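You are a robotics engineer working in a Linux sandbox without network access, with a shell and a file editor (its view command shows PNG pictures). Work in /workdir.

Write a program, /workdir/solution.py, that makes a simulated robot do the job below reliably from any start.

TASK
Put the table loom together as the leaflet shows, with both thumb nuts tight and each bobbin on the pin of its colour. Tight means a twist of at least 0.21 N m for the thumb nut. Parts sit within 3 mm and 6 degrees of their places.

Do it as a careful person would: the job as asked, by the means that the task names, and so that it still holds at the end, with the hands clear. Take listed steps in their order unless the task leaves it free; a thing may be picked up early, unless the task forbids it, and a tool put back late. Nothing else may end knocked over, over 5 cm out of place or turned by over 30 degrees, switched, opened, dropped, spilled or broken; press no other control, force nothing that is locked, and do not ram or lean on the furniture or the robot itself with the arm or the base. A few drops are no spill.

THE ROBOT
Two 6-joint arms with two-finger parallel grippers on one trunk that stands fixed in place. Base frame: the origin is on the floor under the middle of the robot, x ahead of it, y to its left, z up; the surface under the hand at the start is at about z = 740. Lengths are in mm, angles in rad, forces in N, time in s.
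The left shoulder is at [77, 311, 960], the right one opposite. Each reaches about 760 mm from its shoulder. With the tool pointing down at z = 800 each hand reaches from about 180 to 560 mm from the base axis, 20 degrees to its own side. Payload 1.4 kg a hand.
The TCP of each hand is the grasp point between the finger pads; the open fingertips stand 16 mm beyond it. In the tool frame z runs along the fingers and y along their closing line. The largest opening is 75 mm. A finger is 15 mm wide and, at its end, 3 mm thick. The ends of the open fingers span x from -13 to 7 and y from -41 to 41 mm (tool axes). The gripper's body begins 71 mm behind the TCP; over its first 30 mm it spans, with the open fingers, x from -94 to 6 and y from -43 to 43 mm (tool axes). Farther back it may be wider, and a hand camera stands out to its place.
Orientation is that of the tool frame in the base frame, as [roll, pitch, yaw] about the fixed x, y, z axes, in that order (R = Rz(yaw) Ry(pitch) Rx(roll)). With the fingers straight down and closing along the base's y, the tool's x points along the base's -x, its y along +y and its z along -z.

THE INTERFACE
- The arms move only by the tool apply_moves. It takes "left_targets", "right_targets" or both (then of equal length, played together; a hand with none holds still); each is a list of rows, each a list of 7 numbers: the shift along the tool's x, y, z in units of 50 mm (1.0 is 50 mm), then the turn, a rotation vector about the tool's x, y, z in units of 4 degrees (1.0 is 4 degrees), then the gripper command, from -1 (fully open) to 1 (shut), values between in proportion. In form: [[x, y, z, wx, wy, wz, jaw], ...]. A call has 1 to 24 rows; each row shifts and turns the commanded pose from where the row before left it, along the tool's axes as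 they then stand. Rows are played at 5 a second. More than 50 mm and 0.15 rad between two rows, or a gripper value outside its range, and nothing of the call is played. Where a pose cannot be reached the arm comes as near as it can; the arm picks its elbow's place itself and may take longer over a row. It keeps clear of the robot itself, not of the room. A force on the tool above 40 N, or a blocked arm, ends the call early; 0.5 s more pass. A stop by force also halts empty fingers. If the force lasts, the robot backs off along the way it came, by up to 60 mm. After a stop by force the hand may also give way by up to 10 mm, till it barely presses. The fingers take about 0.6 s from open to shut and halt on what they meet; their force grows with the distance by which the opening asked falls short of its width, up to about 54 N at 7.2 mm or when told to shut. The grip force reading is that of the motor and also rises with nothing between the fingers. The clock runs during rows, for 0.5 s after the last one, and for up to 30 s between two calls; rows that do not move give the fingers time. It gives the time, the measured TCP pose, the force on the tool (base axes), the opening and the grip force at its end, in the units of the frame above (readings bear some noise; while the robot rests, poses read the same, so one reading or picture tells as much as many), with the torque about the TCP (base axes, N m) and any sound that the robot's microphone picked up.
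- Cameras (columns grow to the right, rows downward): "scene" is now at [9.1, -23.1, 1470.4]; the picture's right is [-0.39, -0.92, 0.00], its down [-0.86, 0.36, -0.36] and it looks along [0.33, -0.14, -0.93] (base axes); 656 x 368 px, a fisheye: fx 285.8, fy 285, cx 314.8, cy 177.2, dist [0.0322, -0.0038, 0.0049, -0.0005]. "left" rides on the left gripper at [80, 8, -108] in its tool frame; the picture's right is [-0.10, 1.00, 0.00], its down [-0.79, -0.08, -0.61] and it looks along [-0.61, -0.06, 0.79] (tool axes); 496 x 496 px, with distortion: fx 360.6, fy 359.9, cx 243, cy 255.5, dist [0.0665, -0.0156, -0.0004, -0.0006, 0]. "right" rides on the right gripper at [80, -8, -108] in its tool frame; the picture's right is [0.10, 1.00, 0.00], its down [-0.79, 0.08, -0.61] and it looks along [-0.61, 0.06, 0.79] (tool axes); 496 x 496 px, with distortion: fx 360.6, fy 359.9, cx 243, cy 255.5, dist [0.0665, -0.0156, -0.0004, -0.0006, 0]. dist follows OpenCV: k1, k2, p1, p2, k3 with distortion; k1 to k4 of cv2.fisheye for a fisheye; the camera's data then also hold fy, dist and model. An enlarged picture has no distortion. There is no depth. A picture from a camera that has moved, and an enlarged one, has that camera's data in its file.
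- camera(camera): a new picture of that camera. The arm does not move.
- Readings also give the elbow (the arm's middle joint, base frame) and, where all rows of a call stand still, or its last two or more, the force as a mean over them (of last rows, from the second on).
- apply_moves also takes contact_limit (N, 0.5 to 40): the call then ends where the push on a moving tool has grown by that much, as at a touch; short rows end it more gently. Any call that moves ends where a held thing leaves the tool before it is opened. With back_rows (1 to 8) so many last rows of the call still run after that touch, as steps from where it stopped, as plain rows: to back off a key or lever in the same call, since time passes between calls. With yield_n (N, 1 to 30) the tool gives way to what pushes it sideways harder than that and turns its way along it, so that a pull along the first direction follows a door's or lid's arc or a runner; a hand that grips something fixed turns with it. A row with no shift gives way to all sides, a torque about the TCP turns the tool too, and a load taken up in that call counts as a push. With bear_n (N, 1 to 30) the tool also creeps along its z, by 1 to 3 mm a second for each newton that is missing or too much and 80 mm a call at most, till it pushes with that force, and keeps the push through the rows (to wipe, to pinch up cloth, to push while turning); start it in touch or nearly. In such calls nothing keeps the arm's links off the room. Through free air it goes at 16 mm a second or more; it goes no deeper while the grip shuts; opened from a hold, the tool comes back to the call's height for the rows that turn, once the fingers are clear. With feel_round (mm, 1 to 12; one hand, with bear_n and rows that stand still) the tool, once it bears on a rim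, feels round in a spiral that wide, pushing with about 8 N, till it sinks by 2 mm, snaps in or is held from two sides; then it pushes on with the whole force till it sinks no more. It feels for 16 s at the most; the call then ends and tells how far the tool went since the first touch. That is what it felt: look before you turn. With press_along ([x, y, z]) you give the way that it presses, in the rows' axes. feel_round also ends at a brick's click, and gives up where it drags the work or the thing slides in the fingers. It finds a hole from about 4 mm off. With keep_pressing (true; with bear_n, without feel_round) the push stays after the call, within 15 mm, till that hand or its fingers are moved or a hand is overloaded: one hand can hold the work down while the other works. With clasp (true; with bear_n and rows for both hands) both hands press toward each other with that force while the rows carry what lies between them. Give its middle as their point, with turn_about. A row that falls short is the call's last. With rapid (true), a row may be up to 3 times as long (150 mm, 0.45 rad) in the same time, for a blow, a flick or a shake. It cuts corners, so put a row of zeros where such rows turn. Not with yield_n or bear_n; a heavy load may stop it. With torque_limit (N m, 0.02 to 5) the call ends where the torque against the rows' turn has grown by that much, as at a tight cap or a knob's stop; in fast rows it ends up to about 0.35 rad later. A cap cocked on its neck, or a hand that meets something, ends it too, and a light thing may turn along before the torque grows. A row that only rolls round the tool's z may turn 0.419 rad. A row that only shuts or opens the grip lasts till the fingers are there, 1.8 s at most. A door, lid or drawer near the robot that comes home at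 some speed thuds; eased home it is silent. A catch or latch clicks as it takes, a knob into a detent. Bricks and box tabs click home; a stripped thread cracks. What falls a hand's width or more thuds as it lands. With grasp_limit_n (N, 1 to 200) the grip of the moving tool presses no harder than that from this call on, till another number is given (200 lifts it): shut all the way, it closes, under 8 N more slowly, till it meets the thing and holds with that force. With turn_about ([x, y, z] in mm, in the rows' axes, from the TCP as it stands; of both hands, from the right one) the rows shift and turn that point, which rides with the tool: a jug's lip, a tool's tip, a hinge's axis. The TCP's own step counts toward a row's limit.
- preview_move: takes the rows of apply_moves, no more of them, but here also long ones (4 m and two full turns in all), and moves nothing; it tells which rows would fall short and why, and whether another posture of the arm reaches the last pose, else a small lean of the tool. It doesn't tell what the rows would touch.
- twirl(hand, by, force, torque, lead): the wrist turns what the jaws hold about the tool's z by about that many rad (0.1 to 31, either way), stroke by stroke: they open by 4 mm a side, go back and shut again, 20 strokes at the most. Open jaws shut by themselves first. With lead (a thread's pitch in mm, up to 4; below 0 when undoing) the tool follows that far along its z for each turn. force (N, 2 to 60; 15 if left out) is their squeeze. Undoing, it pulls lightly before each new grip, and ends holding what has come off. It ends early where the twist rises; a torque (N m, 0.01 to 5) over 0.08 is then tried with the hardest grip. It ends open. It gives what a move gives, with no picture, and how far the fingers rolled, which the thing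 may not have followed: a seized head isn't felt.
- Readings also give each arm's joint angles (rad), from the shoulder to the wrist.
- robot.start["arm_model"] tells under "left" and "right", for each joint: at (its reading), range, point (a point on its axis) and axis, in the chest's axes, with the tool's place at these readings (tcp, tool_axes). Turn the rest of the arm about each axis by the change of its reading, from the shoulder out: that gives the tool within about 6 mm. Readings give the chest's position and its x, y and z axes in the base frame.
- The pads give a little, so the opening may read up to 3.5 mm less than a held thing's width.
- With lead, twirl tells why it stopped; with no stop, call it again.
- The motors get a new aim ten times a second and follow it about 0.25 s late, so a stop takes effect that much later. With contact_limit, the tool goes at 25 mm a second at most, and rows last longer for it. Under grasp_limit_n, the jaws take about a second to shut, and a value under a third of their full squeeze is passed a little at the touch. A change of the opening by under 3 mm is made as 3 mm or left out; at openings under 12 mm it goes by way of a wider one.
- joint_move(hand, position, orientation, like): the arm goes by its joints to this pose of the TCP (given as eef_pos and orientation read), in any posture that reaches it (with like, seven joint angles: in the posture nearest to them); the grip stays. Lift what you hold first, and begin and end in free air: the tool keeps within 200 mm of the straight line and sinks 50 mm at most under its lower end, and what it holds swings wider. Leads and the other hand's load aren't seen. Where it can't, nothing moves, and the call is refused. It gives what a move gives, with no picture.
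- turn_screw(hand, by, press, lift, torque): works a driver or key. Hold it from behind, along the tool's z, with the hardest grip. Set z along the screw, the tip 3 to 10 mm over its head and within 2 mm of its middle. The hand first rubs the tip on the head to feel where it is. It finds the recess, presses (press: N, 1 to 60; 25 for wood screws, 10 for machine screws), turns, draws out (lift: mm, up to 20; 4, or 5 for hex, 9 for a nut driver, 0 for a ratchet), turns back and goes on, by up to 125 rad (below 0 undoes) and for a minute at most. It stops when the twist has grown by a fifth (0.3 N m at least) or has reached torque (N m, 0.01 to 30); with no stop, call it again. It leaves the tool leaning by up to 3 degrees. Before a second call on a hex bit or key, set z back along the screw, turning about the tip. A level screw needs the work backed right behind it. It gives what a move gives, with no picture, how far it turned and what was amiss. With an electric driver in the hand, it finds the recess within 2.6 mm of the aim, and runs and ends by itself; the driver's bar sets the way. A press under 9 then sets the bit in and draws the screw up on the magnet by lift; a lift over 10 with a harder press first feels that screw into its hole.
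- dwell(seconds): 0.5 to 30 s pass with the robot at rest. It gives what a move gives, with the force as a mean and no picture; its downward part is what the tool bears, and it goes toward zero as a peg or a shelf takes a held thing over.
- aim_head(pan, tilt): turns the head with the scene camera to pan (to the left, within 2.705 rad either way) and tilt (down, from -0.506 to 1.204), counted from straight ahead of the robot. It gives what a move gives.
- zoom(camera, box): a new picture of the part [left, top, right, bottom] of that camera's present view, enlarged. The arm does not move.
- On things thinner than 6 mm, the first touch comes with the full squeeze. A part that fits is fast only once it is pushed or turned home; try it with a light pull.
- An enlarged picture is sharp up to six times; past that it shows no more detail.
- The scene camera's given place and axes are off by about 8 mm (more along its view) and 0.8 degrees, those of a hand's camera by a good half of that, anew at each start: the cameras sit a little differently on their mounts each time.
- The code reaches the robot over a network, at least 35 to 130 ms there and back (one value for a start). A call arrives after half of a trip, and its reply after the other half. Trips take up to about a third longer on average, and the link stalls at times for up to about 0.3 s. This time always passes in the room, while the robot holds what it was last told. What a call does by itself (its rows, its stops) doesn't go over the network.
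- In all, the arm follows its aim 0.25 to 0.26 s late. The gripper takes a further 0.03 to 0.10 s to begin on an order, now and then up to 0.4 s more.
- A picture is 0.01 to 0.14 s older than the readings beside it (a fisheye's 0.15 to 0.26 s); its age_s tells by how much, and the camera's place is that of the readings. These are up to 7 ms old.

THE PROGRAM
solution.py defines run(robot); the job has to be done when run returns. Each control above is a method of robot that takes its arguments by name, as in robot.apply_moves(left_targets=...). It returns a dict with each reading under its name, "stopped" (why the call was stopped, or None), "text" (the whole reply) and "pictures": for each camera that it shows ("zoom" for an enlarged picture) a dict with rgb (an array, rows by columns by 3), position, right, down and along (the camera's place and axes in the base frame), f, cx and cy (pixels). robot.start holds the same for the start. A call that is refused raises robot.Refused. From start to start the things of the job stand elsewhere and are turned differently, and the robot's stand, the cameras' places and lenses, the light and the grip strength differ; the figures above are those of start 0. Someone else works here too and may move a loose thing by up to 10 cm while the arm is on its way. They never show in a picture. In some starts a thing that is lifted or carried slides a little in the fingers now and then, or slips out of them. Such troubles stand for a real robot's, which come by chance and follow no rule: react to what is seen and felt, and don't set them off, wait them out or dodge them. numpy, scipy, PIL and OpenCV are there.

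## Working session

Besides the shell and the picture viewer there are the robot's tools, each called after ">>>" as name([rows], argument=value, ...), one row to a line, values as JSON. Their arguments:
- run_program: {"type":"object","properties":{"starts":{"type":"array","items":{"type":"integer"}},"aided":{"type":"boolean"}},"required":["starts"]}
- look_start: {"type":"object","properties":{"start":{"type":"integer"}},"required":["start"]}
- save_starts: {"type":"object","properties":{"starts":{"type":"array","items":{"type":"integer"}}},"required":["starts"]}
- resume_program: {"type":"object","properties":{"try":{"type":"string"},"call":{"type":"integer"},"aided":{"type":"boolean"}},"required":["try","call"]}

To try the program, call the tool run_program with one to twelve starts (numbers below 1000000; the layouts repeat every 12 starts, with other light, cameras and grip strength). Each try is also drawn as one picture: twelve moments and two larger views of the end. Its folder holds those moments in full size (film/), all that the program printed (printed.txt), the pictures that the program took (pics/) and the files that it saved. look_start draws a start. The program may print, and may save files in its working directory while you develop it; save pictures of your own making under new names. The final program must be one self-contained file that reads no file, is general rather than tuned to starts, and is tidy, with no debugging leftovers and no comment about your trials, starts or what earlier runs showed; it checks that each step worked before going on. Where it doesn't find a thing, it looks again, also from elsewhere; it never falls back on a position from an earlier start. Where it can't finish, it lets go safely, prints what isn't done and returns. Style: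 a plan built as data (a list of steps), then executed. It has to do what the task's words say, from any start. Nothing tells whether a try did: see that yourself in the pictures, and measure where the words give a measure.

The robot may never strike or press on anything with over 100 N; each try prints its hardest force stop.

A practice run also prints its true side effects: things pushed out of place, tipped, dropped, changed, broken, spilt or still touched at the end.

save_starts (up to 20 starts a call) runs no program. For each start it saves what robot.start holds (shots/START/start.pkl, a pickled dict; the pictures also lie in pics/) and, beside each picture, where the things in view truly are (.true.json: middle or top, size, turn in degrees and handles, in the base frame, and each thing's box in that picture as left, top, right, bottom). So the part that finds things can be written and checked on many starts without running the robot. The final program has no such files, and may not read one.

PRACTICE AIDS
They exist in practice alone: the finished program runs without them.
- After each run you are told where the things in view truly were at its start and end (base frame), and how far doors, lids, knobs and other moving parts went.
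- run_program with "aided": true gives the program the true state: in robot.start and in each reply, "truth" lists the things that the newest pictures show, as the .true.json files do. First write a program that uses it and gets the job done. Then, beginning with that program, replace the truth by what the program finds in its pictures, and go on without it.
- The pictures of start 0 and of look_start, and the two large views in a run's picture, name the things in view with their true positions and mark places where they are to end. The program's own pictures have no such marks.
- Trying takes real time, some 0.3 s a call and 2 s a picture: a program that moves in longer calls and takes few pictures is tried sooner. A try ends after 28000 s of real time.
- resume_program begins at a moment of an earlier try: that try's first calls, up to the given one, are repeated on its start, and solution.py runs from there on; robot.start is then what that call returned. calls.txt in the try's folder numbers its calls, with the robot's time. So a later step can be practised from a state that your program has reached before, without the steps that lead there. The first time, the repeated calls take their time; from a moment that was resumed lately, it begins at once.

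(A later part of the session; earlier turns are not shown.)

```bash
cd /workdir && ls && wc -l src/*
```

```text
build.py
dev
pics
runs
shots
solution.py
src
start0
   113 src/10_geom.py
   139 src/20_shape.py
   135 src/25_parts.py
   326 src/30_vision.py
   113 src/35_search.py
   223 src/40_kinematics.py
    98 src/45_grips.py
   220 src/50_arm.py
   146 src/60_bench.py
   183 src/65_survey.py
   364 src/70_builder.py
    99 src/75_nuts.py
   130 src/90_plan.py
  2289 total
```

```bash
cd /workdir && cat src/70_builder* src/75_nuts* src/90_plan*
```

```text
# ---------------------------------------------------------------------------
# Picking and placing
# ---------------------------------------------------------------------------

class Seat:
    """Where a part is to sit: on what (None: the table), how deep it goes in, and the half sizes of a tight mouth."""

    def __init__(self, base, local, depth=0.0, mouth=None):
        self.base, self.local, self.depth, self.mouth = base, local, depth, mouth

    @property
    def world(self):
        return self.local if self.base is None else self.base.world @ self.local

    def alike(self, turn):
        return Seat(self.base, self.local @ turn, self.depth, self.mouth)

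    def holds(self, part):
        offs = (gap(self.world @ turn, part.world) for turn in part.kind.alike)
        return any(np.linalg.norm(off[:3]) < 2.8 and np.linalg.norm(off[3:]) < 7 * DEG for off in offs)


class Leg:
    """One carrying of a part: the arm, the grip's number, the part's alike turn for it, and the seat."""

    def __init__(self, price, arm, grip, turn, seat):
        self.price, self.arm, self.grip, self.turn, self.seat = price, arm, grip, turn, seat


class Builder:
    PICK_SLACK, PLACE_SLACK = 6.0, 2.5
    REGRIP_PRICE = 1.5
    TRUSTED = 2.7       # the doubt about a hand's place that is left to the looks on the way
    SPOTS = ((380, 0), (330, 100), (330, -100), (290, 0), (300, 200), (300, -200))    # free table, to put things down
    POSTS = ((335, 455, 1060), (235, 480, 1090))                                      # where the cameras stand aside
    # Into a tight mouth: shift along, across and up; share of the tilt along and across; yaw; force along, across, down.
    DIP = [(-2, -2, 5, 1, 1, 0, 0, 0, 0), (-2, -2, 1.5, 1, 1, 0, 0, 0, 0), (-2, -2, -1.5, 1, 1, 0, 0, 0, 0.3),
           (-2, -2, -2, 1, 1, 0, 0, 0, 1.2), (0.5, -2, -2, 1, 1, 0, 1.2, 0, 1.2), (2.5, -2, -2, 1, 1, 0, 2.5, 0, 1.2),
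           (2.5, -2, -2, 0.6, 1, 0, 2.5, 0, 1.2), (2, -2, -2, 0, 1, 0, 2.5, 0, 1.2), (2, 0.5, -2, 0, 1, 0, 2, 1.2, 1.2),
           (2, 2.5, -2, 0, 1, 0.7, 2, 2.5, 1.2), (2, 2.5, -3, 0, 0.8, -0.7, 2, 2.5, 1.5),
           (1.5, 2, -4, 0, 0.45, 0.5, 1.5, 2, 2), (1, 1, -6, 0, 0.1, -0.5, 1, 1.2, 2), (0, 0, -10, 0, 0, 0, 0, 0, 2.5),
           (0, 0, -14, 0, 0, 0, 0, 0, 3), (0, 0, -14, 0, 0, 0, 0, 0, 3)]

    def __init__(self, bench):
        self.bench = bench
        self.excused, self.stand = set(), 0

    # -- choosing --

    def table(self, arm, part, where, slack, rise):
        """The prices of an arm's grips on a part at a pose, by alike turn and grip."""
        kind = part.kind
        aside = Node('hand', self.post(self.bench.other(arm)), arm.hand.shape)
        tools = where @ kind.alike[:, None] @ kind.grips[None]
        return arm.prices(tools.reshape(-1, 4, 4), np.tile(kind.widths, len(kind.alike)), slack,
                          self.bench.obstacles(part) + [aside], rise).reshape(len(kind.alike), -1)

    def rate(self, arm, part, where, slack, rise):
        """For each grip of a part at a pose: the price of its easiest alike turn, and that turn."""
        prices = self.table(arm, part, where, slack, rise)
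        return prices.min(0), part.kind.alike[prices.argmin(0)]

    def rates(self, part, where, slack, rise):
        return [self.rate(arm, part, where, slack, rise) for arm in self.bench.arms]

    def best_leg(self, part, picks, puts, seat):
        legs = []
        for arm, (pick, turns), (put, ends) in zip(self.bench.arms, picks, puts):
            prices = pick + put + part.kind.prices
            i = prices.argmin()
            legs.append(Leg(prices[i], arm, i, turns[i], seat.alike(ends[i])))
        return min(legs, key=lambda leg: leg.price)

    def free_spot(self, part):
        """A place on the table with room for a part."""
        corners = [apply(thing.world, np.linspace(thing.shape.corners, thing.shape.middle, 5).reshape(-1, 3))
                   for thing in self.bench.things if thing is not part and thing.name in STOCK]
        room = [min((np.linalg.norm(each[:, :2] - spot, axis=1).min() for each in corners), default=np.inf)
                for spot in self.SPOTS]
        return np.r_[self.SPOTS[np.minimum(room, part.shape.radius + 25).argmax()], TABLE_Z]

    def stages(self, part, rolls):
        """Seats on the table at which a part can be gripped anew."""
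        spot = self.free_spot(part)
        return [Seat(None, flat(*spot, yaw * DEG) @ resting(part.shape, roll))
                for roll in rolls for yaw in range(0, max(1, LIES[part.name][roll]), 30)]

    def next_leg(self, part, seat):
        """The first leg of the easiest way to a seat: straight there, or by places to grip anew."""
        picks = self.rates(part, part.world, self.PICK_SLACK, 35)
        puts = self.rates(part, seat.world, self.PLACE_SLACK, seat.depth + 22)
        best = self.best_leg(part, picks, puts, seat)
        log(f'  direct {best.price:.1f}')  #DEV
        regrip = self.REGRIP_PRICE * (4 if part.name == 'roller' else 1)
        for rolls, enough in (([0], 2 * regrip + 2), (LIES[part.name], 30)):
            stages = self.stages(part, rolls) if best.price > enough else []
            rates = [self.rates(part, stage.world, self.PICK_SLACK, 35) for stage in stages]
            onward = [self.best_leg(part, rate, puts, seat).price for rate in rates]
            for stage, rate, price in zip(stages, rates, onward):
                further = min(self.best_leg(part, rate, to, seat).price + regrip + then for to, then in zip(rates, onward))
                leg = self.best_leg(part, picks, rate, stage)
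                leg.price += regrip + min(price, further)
                best = min(best, leg, key=lambda each: each.price)
        if not np.isfinite(best.price):
            raise Setback(f'no grip brings the {part.name} to its place')
        log(f'  leg {best.price:.1f} {best.arm.name} pick', desc(best.arm, part.world @ best.turn @ part.kind.grips[best.grip]), 'put', desc(best.arm, best.seat.world @ part.kind.grips[best.grip]), 'grip', part.kind.grips[best.grip][:3, 3])  #DEV
        return best

    # -- moving --

    def go(self, arm, path, opening=None, **options):
        if not arm.play(path, opening, **options):
            raise Setback(arm.stopped)

    def around(self, arm):
        return self.bench.obstacles(arm.held) + self.bench.other(arm).body

    def way(self, arm, goal, width):
        path = arm.route(goal, self.around(arm), max(arm.width, width))
        if path is None:
            raise Setback('there is no free way')
        return path

    def descend(self, arm, goal, up, top, bottom=0.0):
        self.go(arm, arm.descent(goal, up, top, bottom))
        if not arm.take_up_lag():
            raise Setback('something is in the way')

    def arrive(self, arm, goal, up, least, opening=None):
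        """Go over a pose, as low as is well clear of everything; returns that height."""
        width = opening or arm.width
        height = arm.free_height(goal, up, width, self.around(arm), least)
        self.go(arm, self.way(arm, shifted(goal, up * (height + 18)), width), opening)
        self.descend(arm, goal, up, height + 18, height)
        return height

    def post(self, arm):
        """Where a hand stands aside, with its camera on the loom."""
        target = (self.bench.board.at if self.bench.board else np.array([560, 0, TABLE_Z])) + (15, 0, 60)
        x, y, z = self.POSTS[self.stand % len(self.POSTS)]
        eye = np.array([x, 0.3 * target[1] + arm.side * y, z])
        return arm.sighting(eye, rot(EZ * arm.side * 14 * DEG) @ unit(target - eye))

    def park(self, arm):
        """Send a hand to its post; False if it stands there already."""
        if arm.parked and distance(arm.hand.local, self.post(arm)) < 60:
            return False
        self.go(arm, self.way(arm, self.post(arm), OPEN), OPEN)
        arm.parked = True
        return True

    def calibrate(self, arm):
        """Look at the board from the postures in which the hand's true pose is in doubt."""
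        bench, calibration = self.bench, arm.calibration
        eyes = np.array(list(itertools.product((340, 450, 560), (-40, 90, 220), (980, 1060)))) * (1, arm.side, 1)
        eyes = eyes + EY * bench.board.at[1]
        tools = np.array([arm.sighting(eye, unit(bench.board.at - eye), roll * DEG)
                          for eye in eyes for roll in range(0, 360, 45)])
        postures, spare, room, _ = calibration.inverse(tools)
        able = (spare > 15) & (room > 0.15) & (arm.clearances(tools, OPEN, self.around(arm)) > 39)
        for _ in range(4):
            doubts = [np.trace(calibration.doubt(q)[:3, :3]) if each else 0 for q, each in zip(postures, able)]
            log(f'  calibrate {arm.name}: {able.sum()} postures, doubt {np.sqrt(max(doubts)):.1f}')  #DEV
            if max(doubts) < self.TRUSTED ** 2:
                break
            able[np.argmax(doubts)] = False
            self.go(arm, self.way(arm, tools[np.argmax(doubts)], OPEN), OPEN)
            bench.look(arm)
        if self.park(arm):
            bench.look(arm)

    def set_watch(self, arm):
        """Have the other hand watch an arm's work."""
        if self.park(self.bench.other(arm)):
            self.bench.look(self.bench.other(arm))

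    def withdraw(self, arm, part=None):
        """Open the fingers a little, if they are shut, and rise from what is between them."""
        here, opening = arm.hand.local, arm.opening
        if opening == 0 or arm.stopped:
            opening = min(OPEN, arm.width + 2 * self.slack(arm, here, arm.width, part, 8))
        arm.relax([opening if arm.stopped else arm.opening] * 2 + [opening] * 3)
        height = arm.free_height(here, way_out(here), opening, self.around(arm), 24)
        self.go(arm, arm.line(shifted(here, way_out(here) * (height + 6)), step=10))

    def set_down(self, arm):
        """Put the held part on free table, in the way of lying that is nearest to how it is held."""
        part = arm.held
        seats = [stage.alike(turn) for stage in self.stages(part, LIES[part.name]) for turn in part.kind.alike]
        as_held = shifted(arm.hand.local, self.free_spot(part) - part.middle)
        tools = np.array([seat.world @ inv(part.local) for seat in seats] + [as_held])
        turning = np.arccos(np.clip(tools[:, 2, :3] @ as_held[2, :3], -1, 1))
        prices = arm.prices(tools, np.full(len(tools), arm.width), 3.0, self.around(arm), 30) + 12 * turning
        tool = tools[prices.argmin()] if np.isfinite(prices.min()) else as_held

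        def touching():
            balls = arm.balls(tool[None], arm.width)[2][0]
            lowest = min(apply(tool @ part.local, part.shape.corners)[:, 2].min(), (balls[:, 2] - balls[:, 3]).min())
            return raised(tool, TABLE_Z - lowest)

        height = self.arrive(arm, touching(), EZ, 14)
        self.bench.look(arm, part, [SLID], watched=True)
        arm.play(arm.descent(touching(), EZ, height))
        arm.held = None
        part.attach(None)

    def stand_back(self):
        """Empty both hands safely and send them to their posts."""
        for arm in self.bench.arms:
            part = arm.held
            if part and arm.width < 6:
                arm.held = None
                part.attach(None)
                self.bench.lose(part)
            elif part:
                self.set_down(arm)
            near = arm.clearances(arm.hand.local[None], arm.width, self.bench.obstacles())[0] < 11
            if near or arm.opening == 0 or arm.stopped:
                self.withdraw(arm, part)
        for arm in self.bench.arms:
            self.park(arm)

    def slack(self, arm, tool, width, part, most):
        """How far the fingers can open on each side of a part."""
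        things = self.bench.obstacles(part)
        for slack in np.arange(most, 2.9, -1.0):
            if clearance(arm.balls(tool[None], width, slack)[2][:, :2 * len(FINGER_POINTS)], things).min() > 1.2:
                return slack
        return self.PLACE_SLACK

    def sight(self, arm, part, doubt=None, watched=False):
        """Measure a part's pose, allowing for more if it is not as thought."""
        wider = [SLID, spread(6, 6)] if part is arm.held else [] if part.step else [spread((6, 6, 2), (2, 2, 5))]
        if not self.bench.look(arm, part, [part.cov if doubt is None else doubt, *wider], watched):
            raise Setback(f'the {part.name} is not seen')

    def check_neighbours(self):
        """Stop for a new survey if the last look missed a loose part."""
        missed = {thing for thing in self.bench.missed - self.excused if thing.name in STOCK and not thing.step}
        self.excused |= missed
        if missed:
            raise Setback(f'the {missed.pop().name} nearby is not seen')

    # -- picking --

    def straddle(self, arm, part, held, width):
        """Bring the open fingers round a part; returns how far they are then off the grip."""
        opening = width + 2 * max(self.PICK_SLACK, self.slack(arm, part.world @ held, width, part, 9))
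        up = way_out(part.world @ held)
        height = self.arrive(arm, part.world @ held, up, 20, opening)
        self.sight(arm, part, part.cov if part.step else part.cov + spread((2, 2, 0.2), (0.1, 0.1, 2)))
        self.check_neighbours()
        for _ in range(3):
            self.descend(arm, part.world @ held, up, height)
            self.sight(arm, part)
            off = inv(held) @ inv(part.world) @ arm.hand.local
            log('  at grip, off', dg(gap(part.world @ held, arm.hand.local)))  #DEV
            if np.abs(off[:3, 3]).max() < 2.2:
                break
            height = 16
        return off

    def pick(self, arm, part, grip):
        held, width = part.kind.grips[grip], part.kind.widths[grip]
        off = self.straddle(arm, part, held, width)
        self.go(arm, [arm.aim] * 3, 0.0)
        log('  width', arm.width, 'of', width)  #DEV
        if abs(arm.width - width + 1) > 3.5:
            raise Setback('the grip missed')
        part.put(inv(held @ pose(off[:3, 3] * (1, 0, 1), rot(rotvec(off[:3, :3]) * EY))), arm.hand)
        arm.held, part.cov = part, HELD
        self.go(arm, arm.line(raised(arm.aimed, 24), step=8))
        self.sight(arm, part)

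    # -- placing --

    def dipping(self, arm, seat):
        """Poses, forces and their points by which a part enters a tight mouth.

        It comes down tilted, so that one corner dips in, and is drawn against the mouth's end and then its side.
        """
        half, axes = np.array(seat.mouth, float), self.bench.board.world[:3, :3]
        way = np.sign((arm.link.points[0] - seat.world[:3, 3]) @ axes)[:2]
        order, steps = np.argsort(-half), []
        for row in self.DIP:
            shift, share, drag = (np.array(pair)[order] * way for pair in (row[0:2], row[3:5], row[6:8]))
            tilt, low = share * np.clip(0.9 / half, 3 * DEG, 9 * DEG), axes @ np.r_[share * half, 0]
            leaning = turned(seat.world, seat.world[:3, 3] + low, axes @ (-tilt[1], tilt[0], row[5] * DEG))
            part = shifted(leaning, axes @ np.r_[shift, seat.depth + row[2]])
            steps.append((part, axes @ np.r_[drag, -row[8]], part[:3, 3] + low))
        return steps

    def lowering(self, seat):
        """Poses, forces and their points by which a part goes into a seat that leads it."""
        heights = np.r_[np.linspace(seat.depth + 5, 0, 2 + int(seat.depth // 4)), 0, 0]
        return [(raised(seat.world, h), -EZ * (h == 0), seat.world[:3, 3]) for h in heights]

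    def rocking(self, seat, height):
        """Poses, forces and their points by which a part that is partly in is worked home."""
        steps = []
        for i, a in enumerate(np.arange(12) * np.pi / 3):
            out = np.array([np.cos(a), np.sin(a), 0]) * (i < 10)
            part = raised(nudge(seat.world, np.r_[out, np.cross(out, EZ) * DEG]), height * max(0, 1 - i / 8))
            steps.append((part, 1.2 * out - 3 * EZ, part[:3, 3]))
        return steps

    def press(self, arm, seat, steps):
        """Lead the held part through some steps in touch; returns how high it then is over its seat."""
        tools = [part @ inv(arm.held.local) for part, _, _ in steps]
        pushes = [np.r_[force, np.cross(point - tool[:3, 3], force)] for tool, (_, force, point) in zip(tools, steps)]
        self.go(arm, [arm.calibration.aim(tool) for tool in tools], pushes=pushes, steady=True)
        log('  pressed, off', dg(gap(seat.world, arm.held.world)), 'F', arm.force)  #DEV
        self.sight(arm, arm.held, HELD + spread(1, 1), watched=True)
        log('  seen, off', dg(gap(seat.world, arm.held.world)), truth_of(self.bench, arm.held))  #DEV
        return gap(seat.world, arm.held.world)[2]

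    def place(self, arm, seat):
        part = arm.held

        def steps():
            return self.dipping(arm, seat) if seat.mouth else self.lowering(seat)

        def hover():
            return steps()[0][0] @ inv(part.local)

        height = self.arrive(arm, hover(), EZ, 14)
        self.sight(arm, part, HELD + SLID / 4, watched=True)
        for attempt in range(8):
            self.descend(arm, hover(), EZ, height)
            self.sight(arm, part, watched=True)
            off = gap(steps()[0][0], part.world)
            log('  over seat, off', dg(off), truth_of(self.bench, part))  #DEV
            height = 18
            if np.abs(off[:2]).max() > 1.2 + 0.2 * attempt or np.abs(off[3:]).max() > DEG:
                continue
            left = self.press(arm, seat, steps()[1:])
            if left > 2 and (left < seat.depth - 3 or not seat.mouth):
                left = self.press(arm, seat, self.rocking(seat, left))
            if left < 2.5:
                return self.release(arm, seat)
            self.go(arm, arm.line(raised(hover(), height), step=8))
        raise Setback(f'the {part.name} does not go in')

    def release(self, arm, seat):
        """Let a part go where it sits, and rise from it."""
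        part = arm.held
        part.put(seat.local, seat.base)
        arm.held, part.cov = None, at_rest(part)
        self.withdraw(arm, part)
        self.sight(arm, part, spread(2, 2), watched=True)
        log('  released, off', dg(gap(seat.world, part.world)), truth_of(self.bench, part))  #DEV

    def carry(self, part, seat):
        """Bring a part to a seat."""
        for _ in range(4):
            leg = self.next_leg(part, seat)
            self.set_watch(leg.arm)
            part.put(part.local @ leg.turn, part.parent)
            self.pick(leg.arm, part, leg.grip)
            self.place(leg.arm, leg.seat)
            if leg.seat.base:
                return


# ---------------------------------------------------------------------------
# Tightening a thumb nut, stroke by stroke
# ---------------------------------------------------------------------------

class Tightener:
    SEATED = SIDE_TOP + RAIL_HEIGHT
    ON_STUD = spread(0.5, (0.2, 0.2, 0.01))
    LIGHT_GRIP = 10                     # it slips before it can do harm
    FREE, TIGHT = 0.14, 0.38            # twists as read, with room for the joints' friction
    SPARE, ROOM = 21, 0.21              # the reach and the joints' way that a stroke leaves unused
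    BEAR = np.array([0, 0, -2.5, 0, 0, 0])

    def __init__(self, builder, nut):
        self.builder, self.bench, self.nut = builder, builder.bench, nut
        self.arm, self.grip, self.first, self.last = self.widest_stroke()
        self.width = nut.kind.widths[0]

    def at(self, bearing, height=None):
        """The nut's pose on its stud, turned to a bearing."""
        x, y, z = self.nut.local[:3, 3]
        return self.nut.parent.world @ flat(x, y, z if height is None else height, bearing)

    def widest_stroke(self):
        """The arm, its grip and the first and last bearing that get the most out of a stroke."""
        kind, options = self.nut.kind, []
        count = len(kind.alike)
        for arm in self.bench.arms:
            prices = np.max([self.builder.table(arm, self.nut, self.at(0, height), self.builder.PICK_SLACK, 24)
                             for height in (self.SEATED, self.nut.local[2, 3])], 0)
            spare, room = arm.calibration.inverse((self.at(0) @ kind.alike[:, None] @ kind.grips).reshape(-1, 4, 4))[1:3]
            gains = 1 - (prices + kind.prices) / 12 - ((spare < self.SPARE) | (room < self.ROOM)).reshape(count, -1)
            for grip in np.flatnonzero(np.isfinite(prices).any(0)):
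                for first in np.flatnonzero(np.isfinite(prices[:, grip])):
                    steps = first - np.arange(count // 4)
                    total = np.cumsum(gains[steps, grip])
                    options.append((total.max(), arm, grip, steps[:total.argmax() + 1] * 2 * np.pi / count))
        best = max(options, key=lambda option: option[0], default=(0,))
        if best[0] < 2:
            raise Setback('no hand can turn the nut')
        log('  stroke', round(best[0], 1), best[1].name, len(best[3]), desc(best[1], self.at(best[3][0]) @ kind.grips[best[2]]), '->', desc(best[1], self.at(best[3][-1]) @ kind.grips[best[2]]), (kind.grips[best[2]] @ np.r_[PAD_MIDDLE, 1])[:3])  #DEV
        return best[1], kind.grips[best[2]], best[3][0], best[3][-1]

    def path(self, first, last, step=0.135):
        bearings = np.linspace(first, last, 1 + int(np.ceil(abs(last - first) / step)))
        return [self.arm.calibration.aim(self.at(bearing) @ self.grip) for bearing in bearings[1:]]

    def twist(self):
        """The torque that the hand bears about the stud, in N m."""
        arm = self.arm
        return arm.torque[2] + np.cross(arm.hand.at - self.nut.at, arm.force)[2] / 1000

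    def stroke(self, bearing):
        """Grip lightly, turn from a bearing to the last one, let go and swing back."""
        arm = self.arm
        turn, back = [arm.aim] + self.path(bearing, self.last), self.path(self.last, self.first)
        openings = [0.0] * len(turn) + [self.width + 2 * self.builder.PICK_SLACK] * (1 + len(back))
        pushes = np.outer([0] + [1] * len(turn) + [0] * len(back), self.BEAR)
        self.builder.go(arm, turn + turn[-1:] + back, openings, pushes=pushes, squeeze=self.LIGHT_GRIP)
        if not arm.take_up_lag(most=4.5, share=0.5):
            log('  stroke lagged')  #DEV
            self.builder.withdraw(arm, self.nut)
            self.builder.straddle(arm, self.nut, self.grip, self.width)

    def firm_up(self):
        """Turn by small steps with the full grip while the twist rises. True once it is high enough."""
        arm, bearing = self.arm, self.first
        self.builder.go(arm, [arm.aim], 0.0)
        if abs(arm.width - self.width + 1) > 3.5:
            raise Setback('the grip missed')
        for count, bearing in enumerate(np.arange(self.first, self.last, -2.5 * DEG)[1:]):
            self.builder.go(arm, [arm.calibration.aim(self.at(bearing) @ self.grip)], pushes=self.BEAR)
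            log(f'    twist {self.twist():.2f} w {arm.width}')  #DEV
            if self.twist() > self.TIGHT:
                return True
            if count >= 2 and self.twist() < self.FREE:
                break
        self.stroke(bearing)
        return False

    def tighten(self):
        arm, nut, builder = self.arm, self.nut, self.builder
        builder.set_watch(arm)
        nut.put(flat(0, 0, nut.local[2, 3], self.first), nut.parent)
        nut.cov = self.ON_STUD
        builder.straddle(arm, nut, self.grip, self.width)
        heights = []
        while len(heights) < 10 or heights[-1] < heights[-10] - 0.5:
            heights.append(nut.local[2, 3])
            log(f'  nut at {heights[-1] - self.SEATED:.2f}', truth_of(self.bench, nut))  #DEV
            stalled = len(heights) > 2 and heights[-3] - 0.3 < heights[-1] < self.SEATED + 1.5
            if (heights[-1] < self.SEATED + 0.5 or stalled) and self.firm_up():
                nut.tight = True
                return builder.withdraw(arm, nut)
            for _ in range(2 if heights[-1] < self.SEATED + 1 else 4):
                self.stroke(self.first)
            builder.sight(arm, nut, watched=True)
        raise Setback('the nut does not go down')


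# ---------------------------------------------------------------------------
# The plan, in the leaflet's order
# ---------------------------------------------------------------------------

SUNK = BOARD_TOP - TENON
ROLLER_Z = SUNK + SIDE_TOP - NOTCH_DEPTH + AXLE
ACROSS = 90 * DEG
ON_TOP = dict(at=flat(0, 0, SIDE_TOP), depth=STUD_TOP - SIDE_TOP)
ON_STUD = dict(at=flat(0, 0, STUD_TOP - 4), depth=4)
ON_PIN = dict(at=flat(0, 0, 0), depth=PIN_TOP - BOARD_TOP)

PLAN = [
    dict(fit='right side', part='side', on='board', at=flat(FRAME_X, -SIDE_Y, SUNK), depth=TENON, mouth=(65, 8)),
    dict(fit='left side', part='side', on='board', at=flat(FRAME_X, SIDE_Y, SUNK), depth=TENON, mouth=(65, 8)),
    dict(fit='heddle', part='heddle', on='board', at=flat(FRAME_X, 0, SUNK, ACROSS), depth=TENON, mouth=(5, 60)),
    dict(fit='warp roller', part='roller', colour='white', on='board',
         at=flat(FRAME_X + NOTCH_X, 0, ROLLER_Z, ACROSS), depth=NOTCH_DEPTH),
    dict(fit='kilim roller', part='roller', colour='red', on='board',
         at=flat(FRAME_X - NOTCH_X, 0, ROLLER_Z, ACROSS), depth=NOTCH_DEPTH),
    dict(fit='right rail', part='rail', on='right side', **ON_TOP),
    dict(fit='left rail', part='rail', on='left side', **ON_TOP),
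    dict(fit='right nut', part='nut', on='right side', **ON_STUD),
    dict(tighten='right nut'),
    dict(fit='left nut', part='nut', on='left side', **ON_STUD),
    dict(tighten='left nut'),
    dict(fit='yellow bobbin', part='bobbin', colour='yellow', on='yellow pin', **ON_PIN),
    dict(fit='blue bobbin', part='bobbin', colour='blue', on='blue pin', **ON_PIN),
    dict(fit='red bobbin', part='bobbin', colour='red', on='red pin', **ON_PIN),
    dict(fit='comb', part='comb', on='board', at=flat(PIN_X, COMB_Y, SUNK, ACROSS), depth=TENON, mouth=(6, 22)),
]


def title(step):
    return f"fit the {step['fit']}" if 'fit' in step else f"tighten the {step['tighten']}"


class Job:
    TRIES = 9

    def __init__(self, robot):
        self.bench = Bench(robot)
        self.builder, self.surveyor = Builder(self.bench), Surveyor(self.bench)

    def named(self, name):
        """The board, a pin, or the part that a step has fitted; None if there is none."""
        bench = self.bench
        return {'board': bench.board, **bench.pins, **{thing.step: thing for thing in bench.things}}.get(name)

    def seat(self, step):
        if not self.named(step['on']):
            raise Setback(f"the {step['on']} is not seen")
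        return Seat(self.named(step['on']), step['at'], step['depth'], step.get('mouth'))

    def parts_for(self, step):
        return [thing for thing in self.bench.things
                if thing.name == step['part'] and thing.colour == step.get('colour') and not thing.step]

    def is_done(self, step):
        """Whether a step is done; a part that is seen to sit in its seat is taken as fitted from then on."""
        if 'tighten' in step:
            return bool(self.named(step['tighten'])) and self.named(step['tighten']).tight
        if self.named(step['on']) and not self.named(step['fit']):
            seat = self.seat(step)
            for part in filter(seat.holds, self.parts_for(step)):
                part.attach(seat.base)
                part.step = step['fit']
        return bool(self.named(step['fit']))

    def undone(self):
        return [step for step in PLAN if not self.is_done(step)]

    def execute(self, step):
        for arm in self.bench.arms:
            self.builder.calibrate(arm)
        if 'tighten' in step:
            return Tightener(self.builder, self.named(step['tighten'])).tighten()
        seat, parts = self.seat(step), self.parts_for(step)
        if not parts:
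            raise Setback(f"the {step['fit']} is not found")
        self.builder.carry(min(parts, key=lambda part: np.linalg.norm(part.at - seat.world[:3, 3])), seat)
        if not self.is_done(step):
            raise Setback(f"the {step['fit']} does not sit in its place")
        self.builder.excused.clear()

    def look_round(self):
        """Survey the table with the hands out of the way, and again from elsewhere if a part is not found."""
        for _ in Builder.POSTS:
            self.builder.stand_back()
            self.builder.stand += 1
            if not self.surveyor.survey():
                break
        self.builder.stand = 0

    def work(self):
        bench, failures = self.bench, 0
        bench.turn_head()
        for arm in bench.arms:
            bench.find_mount(arm)
        while failures < self.TRIES:
            try:
                self.look_round()
                steps = self.undone()
                save_state(self)  #DEV
                if not steps:
                    return
                log('STEP', title(steps[0]))  #DEV
                self.execute(steps[0])
                failures = 0
            except (Setback, bench.robot.Refused) as setback:
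                print(f'Setback: {setback}')
                log('SETBACK', setback)  #DEV
                failures += 1

    def finish(self):
        for _ in range(3):
            try:
                self.builder.stand_back()
                break
            except (Setback, self.bench.robot.Refused) as setback:
                print(f'Setback while letting go: {setback}')
        steps = self.undone()
        print('Not done: ' + ', '.join(map(title, steps)) if steps else 'The loom is put together.')


def run(robot):
    job = Job(robot)
    job.work()
    job.finish()
```

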